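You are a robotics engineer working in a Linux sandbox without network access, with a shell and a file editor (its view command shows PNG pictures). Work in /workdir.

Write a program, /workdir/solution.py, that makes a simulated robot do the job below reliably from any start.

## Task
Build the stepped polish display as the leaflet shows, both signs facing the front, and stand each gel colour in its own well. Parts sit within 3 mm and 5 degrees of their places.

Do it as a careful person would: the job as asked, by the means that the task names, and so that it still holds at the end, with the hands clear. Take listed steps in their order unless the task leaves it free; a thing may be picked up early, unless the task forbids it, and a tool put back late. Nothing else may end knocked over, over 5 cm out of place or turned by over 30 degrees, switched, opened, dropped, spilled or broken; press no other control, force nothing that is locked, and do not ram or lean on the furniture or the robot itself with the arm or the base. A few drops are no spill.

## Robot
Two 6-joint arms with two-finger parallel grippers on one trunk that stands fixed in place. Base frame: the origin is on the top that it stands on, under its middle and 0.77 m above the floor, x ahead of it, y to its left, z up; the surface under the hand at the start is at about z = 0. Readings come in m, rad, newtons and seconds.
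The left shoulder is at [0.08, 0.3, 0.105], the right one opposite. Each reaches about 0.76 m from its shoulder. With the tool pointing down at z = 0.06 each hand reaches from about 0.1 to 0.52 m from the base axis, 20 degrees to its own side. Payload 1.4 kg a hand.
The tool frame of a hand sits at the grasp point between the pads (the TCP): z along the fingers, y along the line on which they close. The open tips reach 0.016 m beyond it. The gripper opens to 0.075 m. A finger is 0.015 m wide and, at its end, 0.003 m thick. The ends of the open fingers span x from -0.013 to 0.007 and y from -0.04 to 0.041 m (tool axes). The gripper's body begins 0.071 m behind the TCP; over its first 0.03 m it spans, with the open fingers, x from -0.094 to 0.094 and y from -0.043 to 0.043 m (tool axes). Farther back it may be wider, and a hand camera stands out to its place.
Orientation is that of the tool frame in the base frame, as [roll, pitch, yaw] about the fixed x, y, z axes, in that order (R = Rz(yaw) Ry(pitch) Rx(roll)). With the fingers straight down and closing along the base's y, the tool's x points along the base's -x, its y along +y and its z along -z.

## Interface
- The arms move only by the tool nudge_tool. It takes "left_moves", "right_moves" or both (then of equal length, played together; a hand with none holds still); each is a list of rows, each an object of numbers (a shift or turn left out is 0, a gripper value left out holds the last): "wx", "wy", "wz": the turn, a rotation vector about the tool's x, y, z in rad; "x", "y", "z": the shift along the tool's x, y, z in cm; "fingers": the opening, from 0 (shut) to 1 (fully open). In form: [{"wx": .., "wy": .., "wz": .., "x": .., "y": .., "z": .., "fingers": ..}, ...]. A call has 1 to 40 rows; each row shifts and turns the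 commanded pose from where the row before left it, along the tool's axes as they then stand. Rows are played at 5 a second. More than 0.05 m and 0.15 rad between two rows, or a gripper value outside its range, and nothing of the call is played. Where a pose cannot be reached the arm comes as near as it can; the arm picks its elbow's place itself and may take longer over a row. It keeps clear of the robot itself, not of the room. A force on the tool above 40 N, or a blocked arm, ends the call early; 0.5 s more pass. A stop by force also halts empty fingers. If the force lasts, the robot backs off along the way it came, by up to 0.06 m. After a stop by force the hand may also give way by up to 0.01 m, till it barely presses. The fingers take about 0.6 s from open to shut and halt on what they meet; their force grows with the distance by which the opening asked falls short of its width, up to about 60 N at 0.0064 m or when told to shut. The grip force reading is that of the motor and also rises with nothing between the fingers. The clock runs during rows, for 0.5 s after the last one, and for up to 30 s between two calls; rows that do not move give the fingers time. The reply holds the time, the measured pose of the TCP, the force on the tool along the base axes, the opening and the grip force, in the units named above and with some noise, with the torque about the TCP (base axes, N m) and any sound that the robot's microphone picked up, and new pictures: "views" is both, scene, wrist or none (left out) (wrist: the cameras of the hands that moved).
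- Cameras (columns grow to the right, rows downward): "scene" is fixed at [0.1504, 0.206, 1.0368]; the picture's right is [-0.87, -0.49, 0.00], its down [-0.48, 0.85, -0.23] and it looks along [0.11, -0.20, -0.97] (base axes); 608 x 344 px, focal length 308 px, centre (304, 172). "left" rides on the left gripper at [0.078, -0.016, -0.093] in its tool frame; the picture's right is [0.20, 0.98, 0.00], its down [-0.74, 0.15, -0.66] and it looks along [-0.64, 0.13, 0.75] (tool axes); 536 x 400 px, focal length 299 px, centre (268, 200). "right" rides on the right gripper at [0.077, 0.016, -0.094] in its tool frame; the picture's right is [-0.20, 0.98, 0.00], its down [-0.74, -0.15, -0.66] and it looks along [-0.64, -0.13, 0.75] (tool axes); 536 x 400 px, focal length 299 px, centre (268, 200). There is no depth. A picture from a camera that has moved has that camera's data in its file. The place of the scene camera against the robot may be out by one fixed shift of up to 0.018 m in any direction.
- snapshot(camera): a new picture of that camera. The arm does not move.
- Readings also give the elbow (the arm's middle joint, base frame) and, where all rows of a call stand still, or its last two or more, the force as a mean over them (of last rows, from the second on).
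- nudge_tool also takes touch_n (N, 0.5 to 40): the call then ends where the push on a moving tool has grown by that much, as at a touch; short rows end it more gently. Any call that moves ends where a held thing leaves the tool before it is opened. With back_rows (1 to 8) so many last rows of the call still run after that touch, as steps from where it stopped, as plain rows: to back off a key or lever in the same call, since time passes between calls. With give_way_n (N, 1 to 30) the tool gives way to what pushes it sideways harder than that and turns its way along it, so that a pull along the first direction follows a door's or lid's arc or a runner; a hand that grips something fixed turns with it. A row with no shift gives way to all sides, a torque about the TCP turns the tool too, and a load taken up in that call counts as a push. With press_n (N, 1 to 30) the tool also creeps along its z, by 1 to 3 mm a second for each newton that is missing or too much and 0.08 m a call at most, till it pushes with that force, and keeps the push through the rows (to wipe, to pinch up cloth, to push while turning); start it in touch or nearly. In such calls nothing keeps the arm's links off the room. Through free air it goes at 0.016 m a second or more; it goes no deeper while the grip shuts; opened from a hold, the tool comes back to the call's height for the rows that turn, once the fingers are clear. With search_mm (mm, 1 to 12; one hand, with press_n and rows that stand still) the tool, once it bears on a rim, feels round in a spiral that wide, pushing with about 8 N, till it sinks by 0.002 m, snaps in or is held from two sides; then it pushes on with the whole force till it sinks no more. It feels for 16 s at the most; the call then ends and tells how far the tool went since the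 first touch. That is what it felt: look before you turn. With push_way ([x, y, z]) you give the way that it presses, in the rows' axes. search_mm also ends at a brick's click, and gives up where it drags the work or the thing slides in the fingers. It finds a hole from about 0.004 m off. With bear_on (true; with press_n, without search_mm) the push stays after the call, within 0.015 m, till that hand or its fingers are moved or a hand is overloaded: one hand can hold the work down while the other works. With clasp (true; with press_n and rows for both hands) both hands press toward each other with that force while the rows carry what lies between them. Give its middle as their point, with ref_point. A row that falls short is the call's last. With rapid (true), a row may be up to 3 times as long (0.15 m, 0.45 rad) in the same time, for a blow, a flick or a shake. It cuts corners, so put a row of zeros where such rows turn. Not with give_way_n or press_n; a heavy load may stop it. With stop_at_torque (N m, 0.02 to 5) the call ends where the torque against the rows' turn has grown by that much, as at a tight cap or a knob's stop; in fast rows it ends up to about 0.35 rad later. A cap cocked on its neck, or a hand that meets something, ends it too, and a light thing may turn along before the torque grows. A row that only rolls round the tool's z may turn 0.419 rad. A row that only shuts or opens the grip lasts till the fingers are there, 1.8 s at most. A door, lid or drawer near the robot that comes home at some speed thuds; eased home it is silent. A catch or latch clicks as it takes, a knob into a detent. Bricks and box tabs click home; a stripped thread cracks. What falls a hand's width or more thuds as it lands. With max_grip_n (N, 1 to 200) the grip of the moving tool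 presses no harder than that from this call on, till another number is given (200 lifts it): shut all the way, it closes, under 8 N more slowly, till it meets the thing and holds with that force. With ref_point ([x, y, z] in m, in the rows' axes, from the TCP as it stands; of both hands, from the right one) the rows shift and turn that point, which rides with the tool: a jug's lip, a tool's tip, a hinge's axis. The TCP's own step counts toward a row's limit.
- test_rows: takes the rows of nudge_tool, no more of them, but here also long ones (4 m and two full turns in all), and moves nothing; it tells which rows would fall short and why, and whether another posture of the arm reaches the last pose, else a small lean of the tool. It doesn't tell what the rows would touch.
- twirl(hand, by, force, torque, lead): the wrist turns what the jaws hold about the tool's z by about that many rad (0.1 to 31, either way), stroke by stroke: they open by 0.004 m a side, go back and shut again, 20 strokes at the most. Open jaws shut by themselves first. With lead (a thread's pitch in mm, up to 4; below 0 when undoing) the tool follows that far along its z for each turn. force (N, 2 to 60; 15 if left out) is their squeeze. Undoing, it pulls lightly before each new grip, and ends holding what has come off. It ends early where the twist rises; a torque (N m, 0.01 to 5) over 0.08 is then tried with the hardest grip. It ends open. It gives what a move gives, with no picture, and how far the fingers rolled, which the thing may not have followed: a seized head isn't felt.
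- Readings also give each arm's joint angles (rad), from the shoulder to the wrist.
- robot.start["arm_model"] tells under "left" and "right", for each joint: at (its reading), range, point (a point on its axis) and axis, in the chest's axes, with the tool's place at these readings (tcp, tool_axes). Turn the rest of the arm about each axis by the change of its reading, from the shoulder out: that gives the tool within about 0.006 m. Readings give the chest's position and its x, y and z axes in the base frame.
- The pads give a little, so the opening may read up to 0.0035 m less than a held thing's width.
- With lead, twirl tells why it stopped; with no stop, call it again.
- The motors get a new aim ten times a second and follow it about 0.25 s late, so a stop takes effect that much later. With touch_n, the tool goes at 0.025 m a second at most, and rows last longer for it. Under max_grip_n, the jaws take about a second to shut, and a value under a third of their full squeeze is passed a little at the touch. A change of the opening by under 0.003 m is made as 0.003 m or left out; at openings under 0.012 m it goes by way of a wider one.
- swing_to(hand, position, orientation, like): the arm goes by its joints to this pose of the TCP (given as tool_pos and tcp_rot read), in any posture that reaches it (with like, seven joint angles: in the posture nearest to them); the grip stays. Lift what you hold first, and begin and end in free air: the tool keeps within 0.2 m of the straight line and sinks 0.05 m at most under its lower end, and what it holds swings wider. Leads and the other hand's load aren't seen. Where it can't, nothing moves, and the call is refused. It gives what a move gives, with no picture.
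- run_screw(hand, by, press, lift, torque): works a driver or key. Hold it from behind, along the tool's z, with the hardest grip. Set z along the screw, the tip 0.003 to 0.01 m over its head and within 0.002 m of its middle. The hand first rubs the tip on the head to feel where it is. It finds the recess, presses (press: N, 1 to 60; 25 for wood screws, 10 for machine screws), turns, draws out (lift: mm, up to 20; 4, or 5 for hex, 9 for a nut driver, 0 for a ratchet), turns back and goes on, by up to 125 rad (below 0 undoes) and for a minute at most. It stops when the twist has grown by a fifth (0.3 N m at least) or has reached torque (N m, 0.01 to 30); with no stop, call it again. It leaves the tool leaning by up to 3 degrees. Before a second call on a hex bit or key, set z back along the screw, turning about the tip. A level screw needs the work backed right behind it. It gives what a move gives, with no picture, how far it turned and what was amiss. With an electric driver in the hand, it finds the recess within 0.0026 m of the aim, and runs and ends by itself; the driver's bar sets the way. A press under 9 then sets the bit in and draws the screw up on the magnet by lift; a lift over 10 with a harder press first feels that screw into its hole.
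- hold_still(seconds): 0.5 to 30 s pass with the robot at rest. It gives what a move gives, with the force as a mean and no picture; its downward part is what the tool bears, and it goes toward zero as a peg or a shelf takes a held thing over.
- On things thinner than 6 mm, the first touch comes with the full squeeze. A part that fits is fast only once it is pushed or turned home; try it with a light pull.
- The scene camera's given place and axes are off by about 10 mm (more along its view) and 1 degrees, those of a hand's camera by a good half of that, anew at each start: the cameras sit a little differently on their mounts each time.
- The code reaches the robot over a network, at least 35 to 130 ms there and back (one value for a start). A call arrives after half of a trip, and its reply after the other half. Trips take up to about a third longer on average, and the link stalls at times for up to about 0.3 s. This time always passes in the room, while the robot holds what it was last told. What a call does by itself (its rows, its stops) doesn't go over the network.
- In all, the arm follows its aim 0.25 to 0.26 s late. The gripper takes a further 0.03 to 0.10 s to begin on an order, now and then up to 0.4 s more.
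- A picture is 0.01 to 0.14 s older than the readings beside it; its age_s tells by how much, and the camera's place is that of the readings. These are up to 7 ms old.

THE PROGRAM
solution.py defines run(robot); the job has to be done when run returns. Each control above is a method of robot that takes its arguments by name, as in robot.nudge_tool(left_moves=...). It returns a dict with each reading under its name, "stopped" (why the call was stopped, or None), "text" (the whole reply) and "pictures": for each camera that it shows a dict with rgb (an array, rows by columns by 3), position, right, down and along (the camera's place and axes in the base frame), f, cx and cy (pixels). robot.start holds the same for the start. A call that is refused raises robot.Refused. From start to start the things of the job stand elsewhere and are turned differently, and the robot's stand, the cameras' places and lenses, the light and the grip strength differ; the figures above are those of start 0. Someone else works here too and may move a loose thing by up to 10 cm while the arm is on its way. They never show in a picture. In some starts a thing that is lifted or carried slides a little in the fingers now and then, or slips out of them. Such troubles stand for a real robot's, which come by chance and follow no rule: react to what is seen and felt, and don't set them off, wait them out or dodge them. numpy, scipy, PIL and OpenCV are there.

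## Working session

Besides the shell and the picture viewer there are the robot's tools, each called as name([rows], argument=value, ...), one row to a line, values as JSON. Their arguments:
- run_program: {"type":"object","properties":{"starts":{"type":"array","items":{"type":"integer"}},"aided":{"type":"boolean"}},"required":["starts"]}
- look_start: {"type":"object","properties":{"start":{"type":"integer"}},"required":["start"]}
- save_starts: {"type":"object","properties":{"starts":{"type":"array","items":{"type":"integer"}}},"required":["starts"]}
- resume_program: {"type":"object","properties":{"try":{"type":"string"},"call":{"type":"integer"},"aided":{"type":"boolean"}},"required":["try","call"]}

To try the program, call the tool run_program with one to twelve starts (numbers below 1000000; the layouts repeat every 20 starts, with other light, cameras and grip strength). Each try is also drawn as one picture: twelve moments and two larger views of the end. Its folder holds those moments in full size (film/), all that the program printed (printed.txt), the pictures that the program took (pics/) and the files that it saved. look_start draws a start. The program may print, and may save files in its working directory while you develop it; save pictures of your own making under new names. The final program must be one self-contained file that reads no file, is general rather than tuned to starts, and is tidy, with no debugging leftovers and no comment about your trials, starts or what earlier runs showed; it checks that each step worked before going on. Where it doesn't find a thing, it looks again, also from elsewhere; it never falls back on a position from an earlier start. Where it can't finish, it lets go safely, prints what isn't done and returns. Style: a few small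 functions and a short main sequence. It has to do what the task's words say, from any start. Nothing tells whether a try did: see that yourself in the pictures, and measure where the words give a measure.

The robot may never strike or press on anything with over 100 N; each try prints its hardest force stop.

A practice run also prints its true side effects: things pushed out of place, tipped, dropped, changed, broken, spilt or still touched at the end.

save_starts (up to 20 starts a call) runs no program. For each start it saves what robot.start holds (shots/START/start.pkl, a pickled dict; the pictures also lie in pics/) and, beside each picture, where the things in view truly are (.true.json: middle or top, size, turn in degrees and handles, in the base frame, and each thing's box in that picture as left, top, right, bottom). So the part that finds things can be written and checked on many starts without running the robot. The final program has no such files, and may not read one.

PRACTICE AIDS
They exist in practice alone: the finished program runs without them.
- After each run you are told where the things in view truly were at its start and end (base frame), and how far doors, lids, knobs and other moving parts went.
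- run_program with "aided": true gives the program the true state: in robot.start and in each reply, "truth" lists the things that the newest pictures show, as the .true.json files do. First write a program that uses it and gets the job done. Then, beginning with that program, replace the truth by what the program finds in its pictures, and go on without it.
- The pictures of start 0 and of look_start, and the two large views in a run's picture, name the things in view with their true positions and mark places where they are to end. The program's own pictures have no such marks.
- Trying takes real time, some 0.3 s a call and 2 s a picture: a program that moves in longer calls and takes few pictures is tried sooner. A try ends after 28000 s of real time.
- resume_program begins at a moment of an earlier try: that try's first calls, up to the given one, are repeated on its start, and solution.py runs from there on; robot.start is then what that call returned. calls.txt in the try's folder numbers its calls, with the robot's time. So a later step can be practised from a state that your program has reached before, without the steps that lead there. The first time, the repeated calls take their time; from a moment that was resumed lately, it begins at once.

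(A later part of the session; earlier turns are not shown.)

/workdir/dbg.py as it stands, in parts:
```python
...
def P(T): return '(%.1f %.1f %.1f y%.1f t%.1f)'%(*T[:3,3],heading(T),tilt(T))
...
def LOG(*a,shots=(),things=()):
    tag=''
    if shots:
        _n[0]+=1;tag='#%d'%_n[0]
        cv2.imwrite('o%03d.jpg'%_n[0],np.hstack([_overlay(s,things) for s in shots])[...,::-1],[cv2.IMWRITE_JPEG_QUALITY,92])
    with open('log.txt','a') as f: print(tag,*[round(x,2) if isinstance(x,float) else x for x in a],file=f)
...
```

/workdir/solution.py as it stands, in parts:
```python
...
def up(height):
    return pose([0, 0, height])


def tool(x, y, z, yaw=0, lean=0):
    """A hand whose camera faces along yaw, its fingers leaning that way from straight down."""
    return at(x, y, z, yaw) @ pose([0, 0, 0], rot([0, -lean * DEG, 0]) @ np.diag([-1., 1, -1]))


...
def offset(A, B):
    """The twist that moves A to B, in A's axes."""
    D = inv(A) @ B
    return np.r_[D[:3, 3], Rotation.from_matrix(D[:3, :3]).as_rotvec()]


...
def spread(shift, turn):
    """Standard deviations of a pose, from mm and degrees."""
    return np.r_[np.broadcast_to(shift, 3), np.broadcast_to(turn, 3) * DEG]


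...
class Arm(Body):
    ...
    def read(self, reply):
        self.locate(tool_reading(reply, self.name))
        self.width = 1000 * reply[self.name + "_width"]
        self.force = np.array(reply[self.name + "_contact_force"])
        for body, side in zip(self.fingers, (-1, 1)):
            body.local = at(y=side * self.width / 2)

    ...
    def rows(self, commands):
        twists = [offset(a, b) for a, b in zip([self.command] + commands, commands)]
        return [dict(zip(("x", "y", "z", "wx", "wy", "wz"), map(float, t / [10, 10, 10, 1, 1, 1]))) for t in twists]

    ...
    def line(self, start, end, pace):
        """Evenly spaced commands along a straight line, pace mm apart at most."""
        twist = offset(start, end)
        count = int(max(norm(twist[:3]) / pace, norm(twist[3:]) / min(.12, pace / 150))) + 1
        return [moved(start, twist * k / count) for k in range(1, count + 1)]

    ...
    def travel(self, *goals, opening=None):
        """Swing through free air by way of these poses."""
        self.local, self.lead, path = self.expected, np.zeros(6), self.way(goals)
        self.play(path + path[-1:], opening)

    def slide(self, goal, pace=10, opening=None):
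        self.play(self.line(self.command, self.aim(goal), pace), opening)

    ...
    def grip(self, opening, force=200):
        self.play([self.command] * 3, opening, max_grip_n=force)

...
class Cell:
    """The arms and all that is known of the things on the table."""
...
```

run_program(starts=[12,10])

```text
start 12: the program crashed; ended at 419 s after 296 calls; force stops 0; side effects: none; picture: runs/015_start12/film.png
truly, at the start (base frame, m): display base middle [0.248, 0.031, 0.008], turned 91.0 degrees; header sign middle [0.3, -0.479, 0.029], turned -177.0 degrees; price sign middle [0.439, 0.315, 0.022], turned -87.0 degrees; bottle shelf middle [0.234, 0.307, 0.02], turned -86.0 degrees; bottle shelf middle [0.307, 0.308, 0.02], turned -88.0 degrees; bottle shelf middle [0.38, 0.309, 0.02], turned -87.0 degrees; side panel middle [0.306, -0.429, 0.087], turned -87.0 degrees; side panel middle [0.303, -0.379, 0.087], turned -87.0 degrees; pink gel polish middle [0.354, -0.214, 0.04], turned -90.0 degrees; red gel polish middle [0.238, -0.272, 0.04], turned -90.0 degrees; orange gel polish middle [0.423, -0.149, 0.04], turned -61.0 degrees; yellow gel polish middle [0.296, -0.214, 0.04], turned -90.0 degrees; green gel polish middle [0.412, -0.272, 0.04], turned -90.0 degrees; teal gel polish middle [0.238, -0.156, 0.04], turned -90.0 degrees; blue gel polish middle [0.296, -0.272, 0.04], turned -90.0 degrees; purple gel polish middle [0.412, -0.214, 0.04], turned -90.0 degrees
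truly, at the end (base frame, m): display base middle [0.318, -0.109, 0.008], turned -107.0 degrees; header sign middle [0.268, -0.55, 0.029], turned 168.0 degrees; price sign middle [0.439, 0.315, 0.022], turned -87.0 degrees; bottle shelf middle [0.234, 0.307, 0.02], turned -86.0 degrees; bottle shelf middle [0.307, 0.308, 0.02], turned -88.0 degrees; bottle shelf middle [0.38, 0.309, 0.02], turned -87.0 degrees; side panel middle [0.283, -0.51, 0.086], turned -102.0 degrees; side panel middle [0.379, -0.178, 0.019], turned 134.0 degrees; pink gel polish middle [0.361, -0.347, 0.04], turned -102.0 degrees; red gel polish middle [0.235, -0.379, 0.04], turned -102.0 degrees; orange gel polish middle [0.442, -0.298, 0.04], turned -73.0 degrees; yellow gel polish middle [0.304, -0.335, 0.04], turned -102.0 degrees; green gel polish middle [0.405, -0.416, 0.04], turned -102.0 degrees; teal gel polish middle [0.26, -0.266, 0.04], turned -102.0 degrees; blue gel polish middle [0.291, -0.391, 0.04], turned -106.0 degrees; purple gel polish middle [0.417, -0.359, 0.04], turned -102.0 degrees
Traceback (most recent call last):
  File "solution.py", line 1044, in run
    fit_part(cell,cell.left,shelf,[(tool(x,0,19,0,l),abs(x)*.01+l*.01) for x in (0,21,42) for l in (0,10,20,30)],54,42,seat,16,[base]+panels+shelves[:k],key,spread((.5,.5,.4),(.5,.2,.25)))
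    ~~~~~~~~^^^^^^^^^^^^^^^^^^^^^^^^^^^^^^^^^^^^^^^^^^^^^^^^^^^^^^^^^^^^^^^^^^^^^^^^^^^^^^^^^^^^^^^^^^^^^^^^^^^^^^^^^^^^^^^^^^^^^^^^^^^^^^^^^^^^^^^^^^^^^^^^^^^^^^^^^^^^^^^^^^^^^^^^^^^^^^^^
  File "solution.py", line 1016, in fit_part
    go(cell,arm,holding(arm,up(depth+14)@seat()))
    ~~^^^^^^^^^^^^^^^^^^^^^^^^^^^^^^^^^^^^^^^^^^^
  File "solution.py", line 802, in go
    raise Failed(f"no free way for the {arm.name} hand")
<run_path>.Failed: no free way for the left hand

start 10: the program crashed; ended at 527 s after 400 calls; force stops 0; side effects: none; picture: runs/015_start10/film.png
truly, at the start (base frame, m): display base middle [0.293, 0.039, 0.008], turned -80.0 degrees; header sign middle [0.282, -0.462, 0.029], turned 179.0 degrees; price sign middle [0.381, 0.318, 0.022], turned -89.0 degrees; bottle shelf middle [0.176, 0.319, 0.02], turned -88.0 degrees; bottle shelf middle [0.249, 0.317, 0.02], turned -90.0 degrees; bottle shelf middle [0.322, 0.314, 0.02], turned -89.0 degrees; side panel middle [0.291, -0.412, 0.087], turned -91.0 degrees; side panel middle [0.292, -0.362, 0.087], turned -91.0 degrees; pink gel polish middle [0.313, -0.225, 0.04], turned 7.0 degrees; red gel polish middle [0.188, -0.272, 0.04], turned -90.0 degrees; orange gel polish middle [0.356, -0.167, 0.04], turned -173.0 degrees; yellow gel polish middle [0.246, -0.214, 0.04], turned -90.0 degrees; green gel polish middle [0.362, -0.272, 0.04], turned -90.0 degrees; teal gel polish middle [0.188, -0.156, 0.04], turned -90.0 degrees; blue gel polish middle [0.24, -0.259, 0.04], turned 104.0 degrees; purple gel polish middle [0.362, -0.214, 0.04], turned -90.0 degrees
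truly, at the end (base frame, m): display base middle [0.274, 0.094, 0.008], turned -85.0 degrees; header sign middle [0.282, -0.463, 0.029], turned 178.0 degrees; price sign middle [0.376, 0.35, 0.022], turned -85.0 degrees; bottle shelf middle [0.171, 0.334, 0.02], turned -84.0 degrees; bottle shelf middle [0.244, 0.338, 0.02], turned -86.0 degrees; bottle shelf middle [0.317, 0.341, 0.02], turned -85.0 degrees; side panel middle [0.29, 0.007, 0.088], turned -85.0 degrees; side panel middle [0.272, 0.193, 0.089], turned -85.0 degrees; pink gel polish middle [0.313, -0.225, 0.04], turned 7.0 degrees; red gel polish middle [0.188, -0.272, 0.04], turned -90.0 degrees; orange gel polish middle [0.356, -0.167, 0.04], turned -173.0 degrees; yellow gel polish middle [0.246, -0.214, 0.04], turned -90.0 degrees; green gel polish middle [0.362, -0.272, 0.04], turned -90.0 degrees; teal gel polish middle [0.188, -0.156, 0.04], turned -90.0 degrees; blue gel polish middle [0.24, -0.259, 0.04], turned 104.0 degrees; purple gel polish middle [0.362, -0.214, 0.04], turned -90.0 degrees
Traceback (most recent call last):
  File "solution.py", line 1044, in run
    fit_part(cell,cell.left,shelf,[(tool(x,0,19,0,l),abs(x)*.01+l*.01) for x in (0,21,42) for l in (0,10,20,30)],54,42,seat,16,[base]+panels+shelves[:k],key,spread((.5,.5,.4),(.5,.2,.25)))
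    ~~~~~~~~^^^^^^^^^^^^^^^^^^^^^^^^^^^^^^^^^^^^^^^^^^^^^^^^^^^^^^^^^^^^^^^^^^^^^^^^^^^^^^^^^^^^^^^^^^^^^^^^^^^^^^^^^^^^^^^^^^^^^^^^^^^^^^^^^^^^^^^^^^^^^^^^^^^^^^^^^^^^^^^^^^^^^^^^^^^^^^^^
  File "solution.py", line 1012, in fit_part
    reach_for(cell,arm,part,grasp,opening)
    ~~~~~~~~~^^^^^^^^^^^^^^^^^^^^^^^^^^^^^
  File "solution.py", line 810, in reach_for
    go(cell, arm, up(50) @ thing.pose @ grasp, opening)
                  ~~~~~~~~~~~~~~~~~~~~^~~~~~~
ValueError: matmul: Input operand 1 does not have enough dimensions (has 0, gufunc core with signature (n?,k),(k,m?)->(n?,m?) requires 1)
```

```bash
cd /workdir && cut -c1-200 runs/015_start12/log.txt
```

```text
 12 (249.2 30.8 0.0 y91.2 t0.0) (-122.0, 184.0)
 chose left (238.8 139.8 80.0 y-178.8 t180.0) (263.0 -79.2 25.0 y-0.0 t180.0) 0.07 9.0
#1 reach (247.8 30.2 0.0 y91.1 t0.0) 0.99 218
#2 reach (249.2 30.2 0.0 y91.3 t0.0) 0.99 197
 take 21.3 [ 1.1  -0.13  0.75 -0.2   0.2   0.08]
 carry [ 1.66 -0.29 -0.32 -0.45 -0.33 -0.23]
 carry [-0.61 -2.26  1.77 -0.31  0.09 -0.11]
 carry [ 0.6  -5.77  1.16 -1.49 -0.05  0.17]
 carry [-0.97 -4.    1.33 -0.99  0.14 -0.2 ]
 carry [ 0.62 -4.49  0.86 -0.93 -0.02  0.11]
 carry [-0.34 -3.36  1.09 -0.61  0.23  0.04]
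 carry [-0.37 -6.56 -0.96 -0.84  0.42  0.05]
 carry [-1.17 -3.95  0.25 -0.82 -0.   -0.16]
 carry [-1.13 -2.66  1.58 -0.36 -0.55 -0.36]
 base (254.0 30.5 0.0 y-90.5 t0.0)
 chose right (292.0 -379.6 102.0 y-177.0 t150.0) (251.8 125.5 54.0 y179.5 t150.0) 0.33 10.97
#3 reach (303.4 -380.8 4.0 y-87.4 t0.0) 0.89 304
#4 reach (304.6 -380.5 4.0 y-87.2 t0.2) 0.91 303
 take 5.4 [ 0.77 -0.96  0.4  -0.   -0.21  0.13]
#5 held 0.91 149 [-0.5   0.02 -1.5  -0.17  0.5   0.03] [ 0.3  0.6 -1.5]
 go right (252.1 125.5 76.5 y179.5 t149.5) ((60, 0), (30, 0)) 14.0 13.5
 TEST left hand would fall short: row 1, 2, 3 (row 1: the arm would meet the other arm; short by 0.017 m and 0.07 rad; no clear posture reaches the last pose from here; it does with the tool turned by
 watch False
 TEXT left left hand out of reach, approached as far as the arm can: row 3 (row 3: the arm would meet the other arm; short by 0.016 m and 0.07 rad)
 own   [ 5.21 -1.34 16.51 -0.69 -0.91  0.19]
#6 align [ 5.16 -2.48 16.33 -1.03 -0.87  0.15] [0.95, 0.93]
 own   [ 2.83 -0.78 13.52 -0.48 -0.42  0.18]
#7 align [ 2.79 -1.55 13.35 -0.79 -0.4   0.15] [1.0, 0.96]
   set [ 0.29  0.15 10.34  0.04  0.02  0.23]
   peck [-0.53  0.12  9.    0.03 -0.07  0.18] 9.05
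   peck [-0.24 -0.06  5.47  0.03 -0.17  0.13] 5.52
   push [-0.19  0.29  0.49  0.03 -0.07  0.07] 0.54 [0.9 0.5 2.1]
 TEXT right right hand out of reach, approached as far as the arm can: row 3 (row 3: the arm would meet the other arm; short by 0.007 m and 0.0 rad)
#8 free True [ 0.04  0.11  0.73  0.1  -0.27 -0.28] []
 TEXT left left hand out of reach, approached as far as the arm can: row 6 (row 6: joint 4 at its end (1 is at the shoulder); short by 0.012 m and 0.052 rad)
 chose right (295.0 -429.6 102.0 y-177.0 t150.0) (249.4 -64.0 54.0 y179.7 t150.0) 0.69 20
 go right (295.0 -429.6 102.0 y-177.0 t150.0) ((60, 0), (30, 0)) 7.54 6.87
#9 reach (295.7 -424.8 4.0 y-87.8 t1.0) 0.38 191
#10 reach (297.6 -421.0 4.0 y-87.8 t2.1) 0.3 214
 take 0.0 [-4.66 -3.69  2.09  0.79 -1.26 -0.32]
#11 held 0.33 157 [ 3.29 -0.04  1.77 -0.04  1.   -0.06] [-0.6  0.4  0.1]
 go right (251.3 -64.0 81.2 y179.6 t149.0) ((0, 0), (150, 0)) 14.0 13.5
 watch True
 own   [-3.34  0.99 -2.39 -1.6   0.19  0.34]
#12 align [-4.   -0.7  -1.95 -1.73  0.3   0.37] [0.22, 0.15, 0.29]
 own   [ 4.44 -0.49  2.69 -0.35 -0.35 -0.26]
#13 align [ 4.26 -2.69  3.4  -0.95 -0.36 -0.1 ] [0.18, 0.16, 0.25]
   set [-3.98  2.59 13.09  0.63  0.88 -0.02]
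   peck [-5.1   4.22  7.73  0.86  1.04 -0.23] 8.98
   peck [-5.13  3.6   7.46  0.7   0.91  0.23] 8.49
   push [-5.82  4.33  0.36  0.65  1.11  0.12] 1.33 [0.1 2.  0.4]
#14 free True [-5.69  3.75  0.4   0.67  0.63  0.12] [array([-95.  ,   8.01,   6.55,   0.08,  -0.4 ,  -0.28])]
 chose left (380.0 309.0 81.0 y93.0 t180.0) (213.1 27.7 45.1 y90.4 t180.0) 0.35 13.1
#15 reach (378.1 308.9 12.0 y-86.9 t0.0) 1.0 184
#16 reach (378.3 309.0 12.0 y-86.7 t0.0) 0.98 158
 take 0.0 [ 67.35  34.99 -39.02  -1.59  -0.2  -11.62]
 TEXT left left hand out of reach, approached as far as the arm can: row 6 (row 6: joint 4 at its end (1 is at the shoulder); short by 0.011 m and 0.017 rad)
#17 held 0.06 217 [-67.55  -0.    39.11   0.01   0.41  -0.02] [-0.5  0.3 -0.6]
 go left (212.7 95.5 113.7 y90.3 t179.6) ((0, 0), (150, 0)) 4.55 4.05
 TEXT left left hand out of reach, approached as far as the arm can: row 6 (row 6: joint 4 at its end (1 is at the shoulder); short by 0.021 m and 0.017 rad)
 TEST right hand would fall short: row 2, 3, 4, 5 (row 2: the arm would meet the robot's body; short by 0.016 m and 0.07 rad; no clear posture reaches the last pose from here; it does with the tool tu
 watch False
 TEXT right right hand out of reach, approached as far as the arm can: row 6 (row 6: the arm would meet the robot's body; short by 0.015 m and 0.07 rad)
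 own   [-310.05  266.3    96.47    7.93   -3.98   28.26]
#18 align [-308.39  267.54   96.35    7.81   -3.43   28.11] [0.13, 0.36, 0.16, 0.19]
 own   [-285.24  259.91   96.15   11.98   -6.41   27.66]
#19 align [-285.7   258.83   95.     11.3    -3.77   28.15] [0.16, 0.34, 0.16, 0.19]
   set [-295.58  269.64   93.7    14.97   -3.63   28.57]
   peck [-295.23  270.92   87.95   15.08   -3.61   28.47] 106.45
   peck [-296.34  271.25   88.67   15.29   -3.49   28.55] 107.14
   peck [-297.54  271.1    89.12   15.46   -3.45   28.57] 107.64
 own   [-297.72  266.6    96.55   14.87   -3.15   28.67]
#20 align [-299.06  265.82   94.12   14.42   -1.54   29.04] [0.09, 0.37, 0.15, 0.19]
 own   [-300.78  263.9    96.99   14.88   -3.12   29.06]
#21 align [-300.72  264.17   94.84   14.24   -0.81   29.2 ] [0.09, 0.4, 0.16, 0.22]
   set [-300.57  264.71   91.24   14.6    -2.69   28.83]
   peck [-300.24  267.21   86.64   14.94   -2.69   28.67] 103.46
   peck [-299.89  267.1    86.99   15.02   -2.79   28.69] 104.05
   peck [-298.81  267.99   86.88   14.97   -3.11   28.58] 104.43
 own   [-300.4   263.38   96.48   14.92   -3.13   28.94]
#22 align [-301.3   262.76   95.89   14.48   -1.52   29.24] [0.1, 0.34, 0.15, 0.19]
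 own   [-300.43  261.61   94.69   14.37   -2.77   28.57]
#23 align [-302.74  259.36   94.34   13.88   -0.6    29.2 ] [0.15, 0.34, 0.15, 0.2]
   set [-301.84  262.35   89.69   14.49   -2.57   28.83]
   peck [-302.16  263.53   85.13   14.72   -2.58   28.77] 101.62
   peck [-302.95  263.11   86.71   14.74   -2.76   28.67] 103.5
   peck [-302.72  263.65   85.15   14.46   -2.76   28.71] 101.73
 own   [-301.01  260.04   94.85   14.34   -3.19   28.84]
#24 align [-303.52  258.16   95.63   13.9    -1.55   29.29] [0.12, 0.31, 0.15, 0.18]
 own   [-303.58  257.79   95.62   14.28   -2.4    29.14]
#25 align [-304.19  257.29   96.01   13.96   -1.29   29.3 ] [0.14, 0.33, 0.15, 0.17]
   set [-303.92  258.07   90.63   14.11   -2.55   28.87]
   peck [-304.44  260.18   85.13   14.38   -2.5    28.84] 101.23
   peck [-305.03  259.89   84.14   14.38   -2.49   28.95] 100.23
   peck [-304.43  260.99   83.87   14.48   -2.49   28.76] 100.01
 own   [-305.12  256.91   93.66   13.94   -2.25   28.89]
#26 align [-305.13  256.91   94.75   13.75   -1.65   28.93] [0.17, 0.35, 0.14, 0.17]
 own   [-304.    259.09   96.01   14.09   -2.33   28.83]
#27 align [-305.79  257.53   95.59   13.77   -1.18   29.2 ] [0.15, 0.32, 0.14, 0.18]
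   set [-305.97  260.07   89.94   14.18   -2.18   29.04]
   peck [-305.2   260.54   83.94   14.17   -2.19   28.92] 99.35
   peck [-305.8   260.39   84.82   14.23   -2.38   28.66] 100.54
   peck [-306.15  261.34   82.59   14.02   -2.5    29.04] 98.43
 TEXT left left hand out of reach, approached as far as the arm can: row 25 (row 25: joint 4 at its end (1 is at the shoulder); short by 0.007 m and 0.0 rad)
 TEXT left left hand out of reach, approached as far as the arm can: row 1 (row 1: joint 4 at its end (1 is at the shoulder); short by 0.005 m and 0.0 rad)
#28 free False [-305.05  262.16   74.08   14.08   -2.68   28.93] [array([-94.86,   7.96,   6.65,   0.13,  -2.82,  -0.42]), array([89.3 , 11.79,  6.4 ,  0.58, -2.27,  0.15])]
 TEXT right right hand out of reach, approached as far as the arm can: row 9 (row 9: joint 4 at its end (1 is at the shoulder); short by 0.022 m and 0.105 rad)
 chose left (307.0 308.0 81.0 y92.0 t180.0) (261.8 29.7 70.4 y88.9 t180.0) 0.23 15.0
#29 reach (306.0 307.8 12.0 y-88.3 t0.0) 0.93 205
#30 reach (306.0 307.3 12.0 y-88.2 t0.0) 0.92 139
 take 0.0 [154.46  46.77 -10.97  -3.71   0.6  -14.35]
 TEXT left left hand out of reach, approached as far as the arm can: row 12 (row 12: joint 4 at its end (1 is at the shoulder); short by 0.008 m and 0.017 rad)
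#31 held 0.05 20 [-159.37    0.      5.95   -0.     -0.66    0.  ] [-1.2 -1.2 -0.3]
 go left (264.8 188.9 108.2 y88.9 t179.3) ((150, 0.4), (150, 0.4)) -6.18 4.09
```

View /workdir/runs/015_start12/film.png

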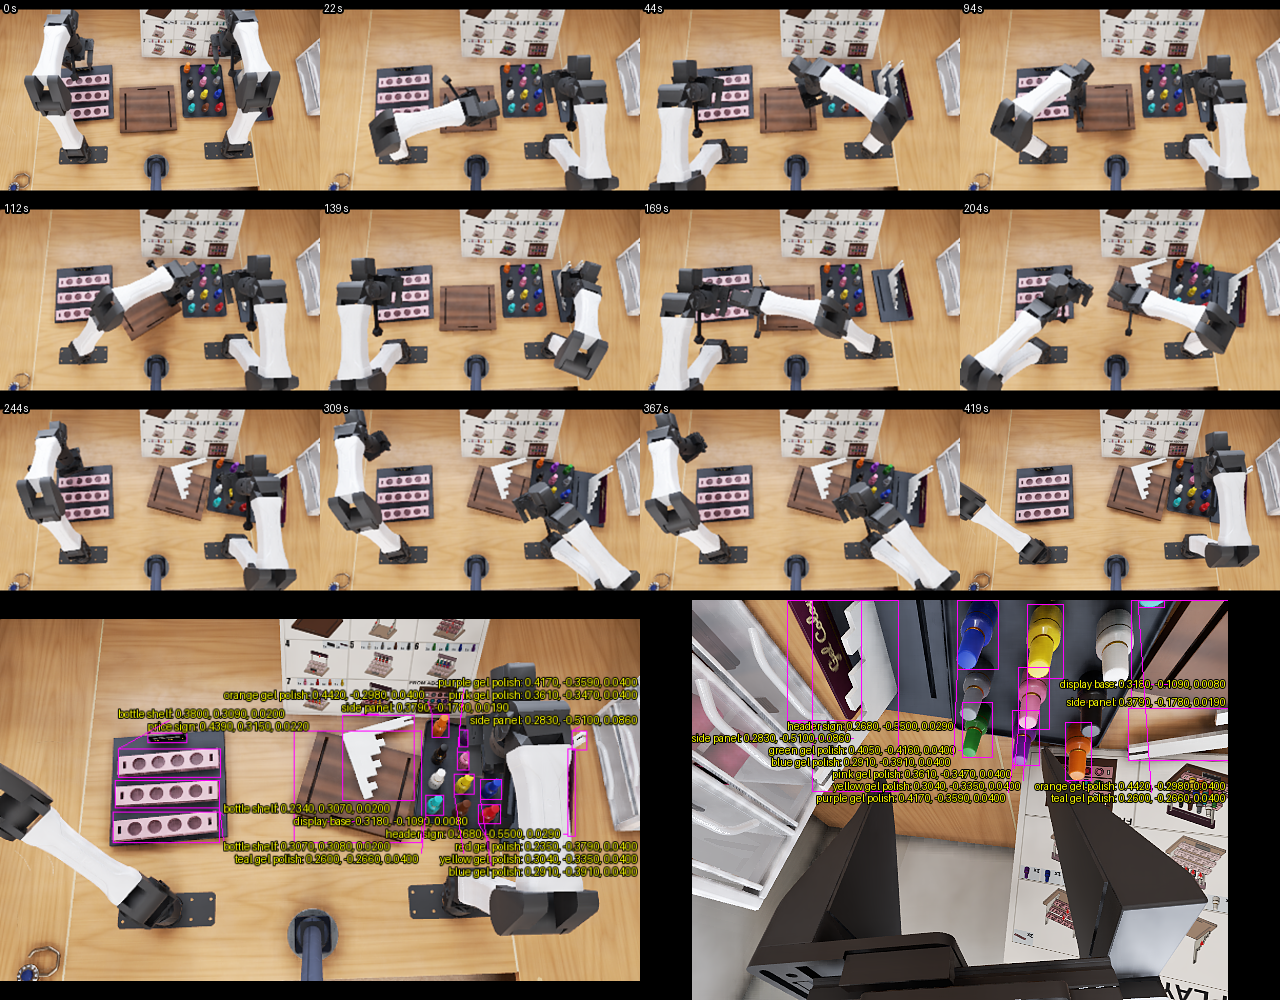

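```bash
cd /workdir && cut -c1-170 runs/015_start10/log.txt | grep -v carry | head -60
```

```text
 10 (294.1 40.2 0.0 y-79.9 t0.0) (-120.0, 198.0)
 chose left (282.7 149.2 80.0 y-169.9 t180.0) (263.0 139.2 25.0 y-180.0 t180.0) 0.4 9.0
#1 reach (292.3 39.9 0.0 y-80.0 t0.0) 1.0 147
#2 reach (292.8 39.7 0.0 y-80.0 t0.0) 1.0 129
 take 21.4 [-0.15  0.22  0.34  0.08  0.3  -0.05]
 base (253.7 33.3 0.0 y-90.4 t0.0)
 chose right (281.0 -361.8 102.0 y179.0 t150.0) (251.4 128.4 54.0 y179.6 t150.0) 0.39 10.47
#3 reach (292.8 -361.7 4.0 y-91.8 t0.3) 0.95 218
#4 reach (292.7 -361.1 4.0 y-91.7 t0.8) 0.9 238
 take 5.6 [ 0.39  0.23 -0.28  0.19  0.09 -0.02]
#5 held 0.87 145 [-1.18  0.08  0.68 -0.21  0.34  0.01] [-1.9  1.2 -1.9]
 go right (250.0 128.3 78.0 y179.6 t149.7) ((60, 0), (0, 0)) 14.0 13.5
 TEST left hand would fall short: row 1, 2, 3 (row 1: the arm would meet the other arm; short by 0.023 m and 0.087 rad; no clear posture reaches the last pose from here; 
 watch False
 TEXT left left hand out of reach, approached as far as the arm can: row 3 (row 3: the arm would meet the other arm; short by 0.025 m and 0.105 rad)
 own   [ 2.56 -3.44 19.92 -0.39 -0.62 -0.11]
#6 align [ 2.57 -3.84 19.7  -0.61 -0.62 -0.11] [0.97, 0.96]
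 own   [-0.15 -1.97 15.62 -0.06 -0.18  0.25]
#7 align [-0.15 -2.52 15.14 -0.36 -0.18  0.26] [0.99, 0.94]
   set [ 0.49  0.67 12.06  0.04  0.   -0.15]
   peck [ 0.14  1.19  9.75  0.04  0.05 -0.01] 9.8
   peck [ 0.35  1.99  8.76  0.03  0.04 -0.01] 8.81
   peck [-0.35  1.22 11.39  0.23  0.39  0.07] 11.72
 own   [ 0.29  1.59 21.68  0.68  0.12  0.06]
#8 align [ 0.29  1.36 21.14  0.26  0.09  0.03] [1.0, 0.95]
 own   [ 1.15  1.36 19.6   0.49 -0.08  0.  ]
#9 align [ 1.14  1.13 19.15  0.2  -0.07 -0.01] [0.99, 0.96]
   set [ 0.24 -0.48 11.69 -0.29 -0.06 -0.03]
   peck [-0.71 -0.24  7.9   0.11 -0.13  0.06] 8.07
   push [-0.76  0.02 -0.1   0.11 -0.13  0.01] 0.07 [ 0.6 -0.6  0.5]
 TEXT right right hand out of reach, approached as far as the arm can: row 4 (row 4: the arm would meet the other arm; short by 0.007 m and 0.0 rad)
#10 free True [-0.24 -0.03  0.08  0.1   0.05  0.05] []
 TEXT left left hand out of reach, approached as far as the arm can: row 6 (row 6: joint 4 at its end (1 is at the shoulder); short by 0.012 m and 0.052 rad)
 chose right (280.0 -411.8 102.0 y179.0 t150.0) (250.6 -62.4 54.0 y179.6 t150.0) 0.64 20
 go right (280.0 -411.8 102.0 y179.0 t150.0) ((60, 0), (30, 0)) 10.22 6.97
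#11 reach (290.9 -411.5 4.0 y-91.7 t0.4) 0.96 215
#12 reach (292.0 -411.8 4.0 y-91.8 t1.1) 0.84 229
 take 5.3 [-2.51 -0.83 -1.17  0.27 -0.18  0.09]
#13 held 0.95 148 [ 2.4   0.1   1.41 -0.22  0.58  0.04] [ 0.3  0.6 -1.8]
 go right (251.9 -62.5 80.4 y179.7 t149.4) ((0, 0), (150, 0)) 14.0 13.5
 watch True
 own   [ 0.1  -1.95  9.23 -0.51  0.36  0.22]
#14 align [ 0.14 -1.45  9.13 -0.58  0.37  0.21] [0.99, 0.87, 0.94]
 own   [ 0.37 -1.27  8.53 -0.86  0.42  0.01]
#15 align [ 0.28 -1.7   8.48 -1.24  0.43 -0.02] [1.0, 0.86, 0.93]
   set [ 1.09 -0.84 10.71 -0.11 -0.44 -0.1 ]
   peck [ 0.03 -1.63 10.2  -0.11 -0.45  0.3 ] 10.37
   peck [ 0.4  -0.43 10.52  0.14 -0.01  0.16] 10.72
   peck [ 0.25  1.71  6.36  0.2  -0.11 -0.41] 6.64
   push [ 0.02  1.65  0.53  0.08 -0.2  -0.36] 0.65 [ 0.1 -0.5  3.1]
#16 free True [ 0.21  1.34  0.22  0.09 -0.24 -0.22] [array([-95.3 ,   7.98,   5.9 ,   0.04,   0.04,   0.02])]
 chose left (322.0 314.0 81.0 y91.0 t180.0) (206.5 32.6 45.0 y89.8 t180.0) 0.38 13.0
#17 reach (320.6 298.8 12.0 y-84.9 t0.0) 0.8 191
#18 reach (320.7 298.4 12.0 y-84.8 t0.0) 0.8 189
 take 0.0 [ 57.19  43.22 -39.04  -0.78  -0.3  -13.14]
 TEXT left left hand out of reach, approached as far as the arm can: row 8 (row 8: joint 4 at its end (1 is at the shoulder); short by 0.012 m and 0.017 rad)
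#19 held 0.04 163 [-56.9   -0.01  39.13   0.     0.13  -0.02] [ 0.1 -0.6  0. ]
 go left (206.8 89.6 114.0 y89.8 t179.9) ((30, 0.25), (150, 0)) 4.81 4.31
 TEXT left left hand out of reach, approached as far as the arm can: row 3 (row 3: joint 4 at its end (1 is at the shoulder); short by 0.029 m and 0.122 rad)
 TEST right hand would fall short: row 3, 4, 5 (row 3: the arm would meet the robot's body; short by 0.049 m and 0.209 rad; another posture of the arm reaches the last po
```

```bash
cd /workdir && cat > ex8.py <<'E'

def sync(arm,T):
    r=arm.robot.swing_to(hand=arm.name,position=list(map(float,T[:3,3]/1000)),orientation=list(map(float,Rotation.from_matrix(T[:3,:3]).as_euler('xyz'))))
    arm.read(r);arm.command=T
    LOG('swing',r['t'],r['stopped'],[l for l in r['text'].split('\n') if not l.startswith(('left_','right_','chest'))])
def run(robot):
    cell=Cell(robot);a=cell.left
    def visit(tag):
        for p in [(230,300,200,-10,22),(260,60,130,-50,15),(330,330,120,20,5)]:
            a.travel(tool(*p));LOG(tag,offset(a.command,a.reading)/spread(1,1))
    LOG(list(robot.start.keys()))
    visit('start')
    sync(a,a.command);LOG('after',offset(a.command,a.reading)/spread(1,1))
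    visit('synced')
    path=a.line(a.command,up(160)@a.command,20)
    r=robot.nudge_tool(left_moves=a.rows(path));a.read(r);a.command=path[-1]
    LOG(r['t'],r['stopped'],{k:v for k,v in r.items() if not k.startswith(('left_','right_','chest','text','pictures'))},[l for l in r['text'].split('\n') if not l.startswith(('left_','right_','chest'))],P(a.reading))
    sync(a,a.reading);LOG('after',offset(a.command,a.reading)/spread(1,1))
    visit('resynced')
    a.travel(tool(300,100,110,-30,10));a.grip(0)
    path=a.line(a.command,up(-130)@a.command,10)
    r=robot.nudge_tool(left_moves=a.rows(path),touch_n=12);a.read(r)
    LOG(r['t'],r['stopped'],[l for l in r['text'].split('\n') if not l.startswith(('left_','right_','chest'))],P(a.reading))
    sync(a,a.reading);LOG('after',offset(a.command,a.reading)/spread(1,1))
    a.slide(up(80)@a.pose)
    visit('resynced2')
E
cat src/*.py dbg.py ex8.py > solution.py
```

```text
(no output)
```

run_program(starts=[2])

```text
start 2: the program ran to its end; ended at 50 s after 20 calls; force stops 0; side effects: none; picture: runs/016_start2/film.png
truly, at the start (base frame, m): display base middle [0.289, 0.034, 0.008], turned -88.0 degrees; header sign middle [0.237, -0.473, 0.029], turned 179.0 degrees; price sign middle [0.379, 0.34, 0.022], turned -94.0 degrees; bottle shelf middle [0.175, 0.358, 0.02], turned -93.0 degrees; bottle shelf middle [0.248, 0.35, 0.02], turned -95.0 degrees; bottle shelf middle [0.32, 0.341, 0.02], turned -94.0 degrees; side panel middle [0.245, -0.423, 0.087], turned -91.0 degrees; side panel middle [0.246, -0.373, 0.087], turned -91.0 degrees; pink gel polish middle [0.304, -0.214, 0.04], turned -90.0 degrees; red gel polish middle [0.188, -0.272, 0.04], turned -90.0 degrees;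 orange gel polish middle [0.377, -0.16, 0.04], turned 147.0 degrees; yellow gel polish middle [0.246, -0.214, 0.04], turned -90.0 degrees; green gel polish middle [0.362, -0.272, 0.04], turned -90.0 degrees; teal gel polish middle [0.188, -0.156, 0.04], turned -90.0 degrees; blue gel polish middle [0.246, -0.272, 0.04], turned -90.0 degrees; purple gel polish middle [0.362, -0.214, 0.04], turned -90.0 degrees
truly, at the end (base frame, m): display base middle [0.289, 0.034, 0.008], turned -88.0 degrees; header sign middle [0.237, -0.473, 0.029], turned 179.0 degrees; price sign middle [0.379, 0.34, 0.022], turned -94.0 degrees; bottle shelf middle [0.175, 0.358, 0.02], turned -93.0 degrees; bottle shelf middle [0.248, 0.35, 0.02], turned -95.0 degrees; bottle shelf middle [0.32, 0.341, 0.02], turned -94.0 degrees; side panel middle [0.245, -0.423, 0.087], turned -91.0 degrees; side panel middle [0.246, -0.373, 0.087], turned -91.0 degrees; pink gel polish middle [0.304, -0.214, 0.04], turned -90.0 degrees; red gel polish middle [0.188, -0.272, 0.04], turned -90.0 degrees; orange gel polish middle [0.377, -0.16, 0.04], turned 147.0 degrees; yellow gel polish middle [0.246, -0.214, 0.04], turned -90.0 degrees; green gel polish middle [0.362, -0.272, 0.04], turned -90.0 degrees; teal gel polish middle [0.188, -0.156, 0.04], turned -90.0 degrees; blue gel polish middle [0.246, -0.272, 0.04], turned -90.0 degrees; purple gel polish middle [0.362, -0.214, 0.04], turned -90.0 degrees
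```

```bash
cd /workdir && cut -c1-900 runs/016_start2/log.txt
```

```text
 ['stopped', 'text', 't', 'left_tool_pos', 'left_tcp_rot', 'left_contact_force', 'left_moment', 'left_width', 'left_grasp_force', 'left_joint angles', 'left_elbow', 'right_tool_pos', 'right_tcp_rot', 'right_contact_force', 'right_moment', 'right_width', 'right_grasp_force', 'right_joint angles', 'right_elbow', 'chest position', 'chest axes', 'pictures', 'arm_model']
 start [-0.41 -0.72  0.34 -0.2   0.07 -0.07]
 start [ 1.3   0.83 -0.01 -0.03  0.1  -0.19]
 start [ 0.18 -0.79  0.06  0.09 -0.12  0.3 ]
 swing 9.7 None ['t: 9.7']
 after [ 0.39 -0.28 -0.26  0.08 -0.01  0.19]
 synced [-0.56  1.12  0.18 -0.32  0.01 -0.07]
 synced [ 1.1  -0.17 -0.98  0.07  0.27 -0.03]
 synced [-0.12 -0.76 -0.92  0.15 -0.24  0.3 ]
 19.7 None {'stopped': None, 't': 19.7, 'left hand out of reach, approached as far as the arm can': 'row 4 (row 4: joint 4 at its end (1 is at the shoulder); short by 0.006 m and 0.0 rad)', "left joints allow a turn about the tool's z of": [2.443, -1.92]} ['t: 19.7', 'left hand out of reach, approached as far as the arm can: row 4 (row 4: joint 4 at its end (1 is at the shoulder); short by 0.006 m and 0.0 rad)', "left joints allow a turn about the tool's z of: [2.443, -1.92]"] (329.4 329.8 193.4 y-160.0 t175.4)
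 swing 20.5 None ['t: 20.5']
 after [ 0.52 -0.56 -0.04  0.06 -0.11  0.06]
 resynced [-0.11  0.54  0.22 -0.27  0.19 -0.23]
 resynced [ 1.05  1.33 -0.88  0.09 -0.19 -0.19]
 resynced [-0.18 -0.7  -0.01 -0.13 -0.01  0.41]
 37.9 stopped in row 10 (left hand): the force on the tool changed by as much as was asked; the commanded pose now lies on the row's line, as far along as the tool got ['t: 37.9', "left joints allow a turn about the tool's z of: [2.269, -1.92]", "stopped in row 10 (left hand): the force on the tool changed by as much as was asked; the commanded pose now lies on the row's line, as far along as the tool got"] (299.2 101.5 35.5 y150.2 t170.7)
 swing 38.7 None ['t: 38.7']
 after [ 0.08  0.09  0.19 -0.   -0.11  0.  ]
 resynced2 [-1.85 -0.4   0.15 -0.02 -0.04 -0.07]
 resynced2 [ 0.77  0.85 -0.91  0.11  0.21 -0.08]
 resynced2 [-0.47 -0.99 -0.99  0.13 -0.24  0.07]
```

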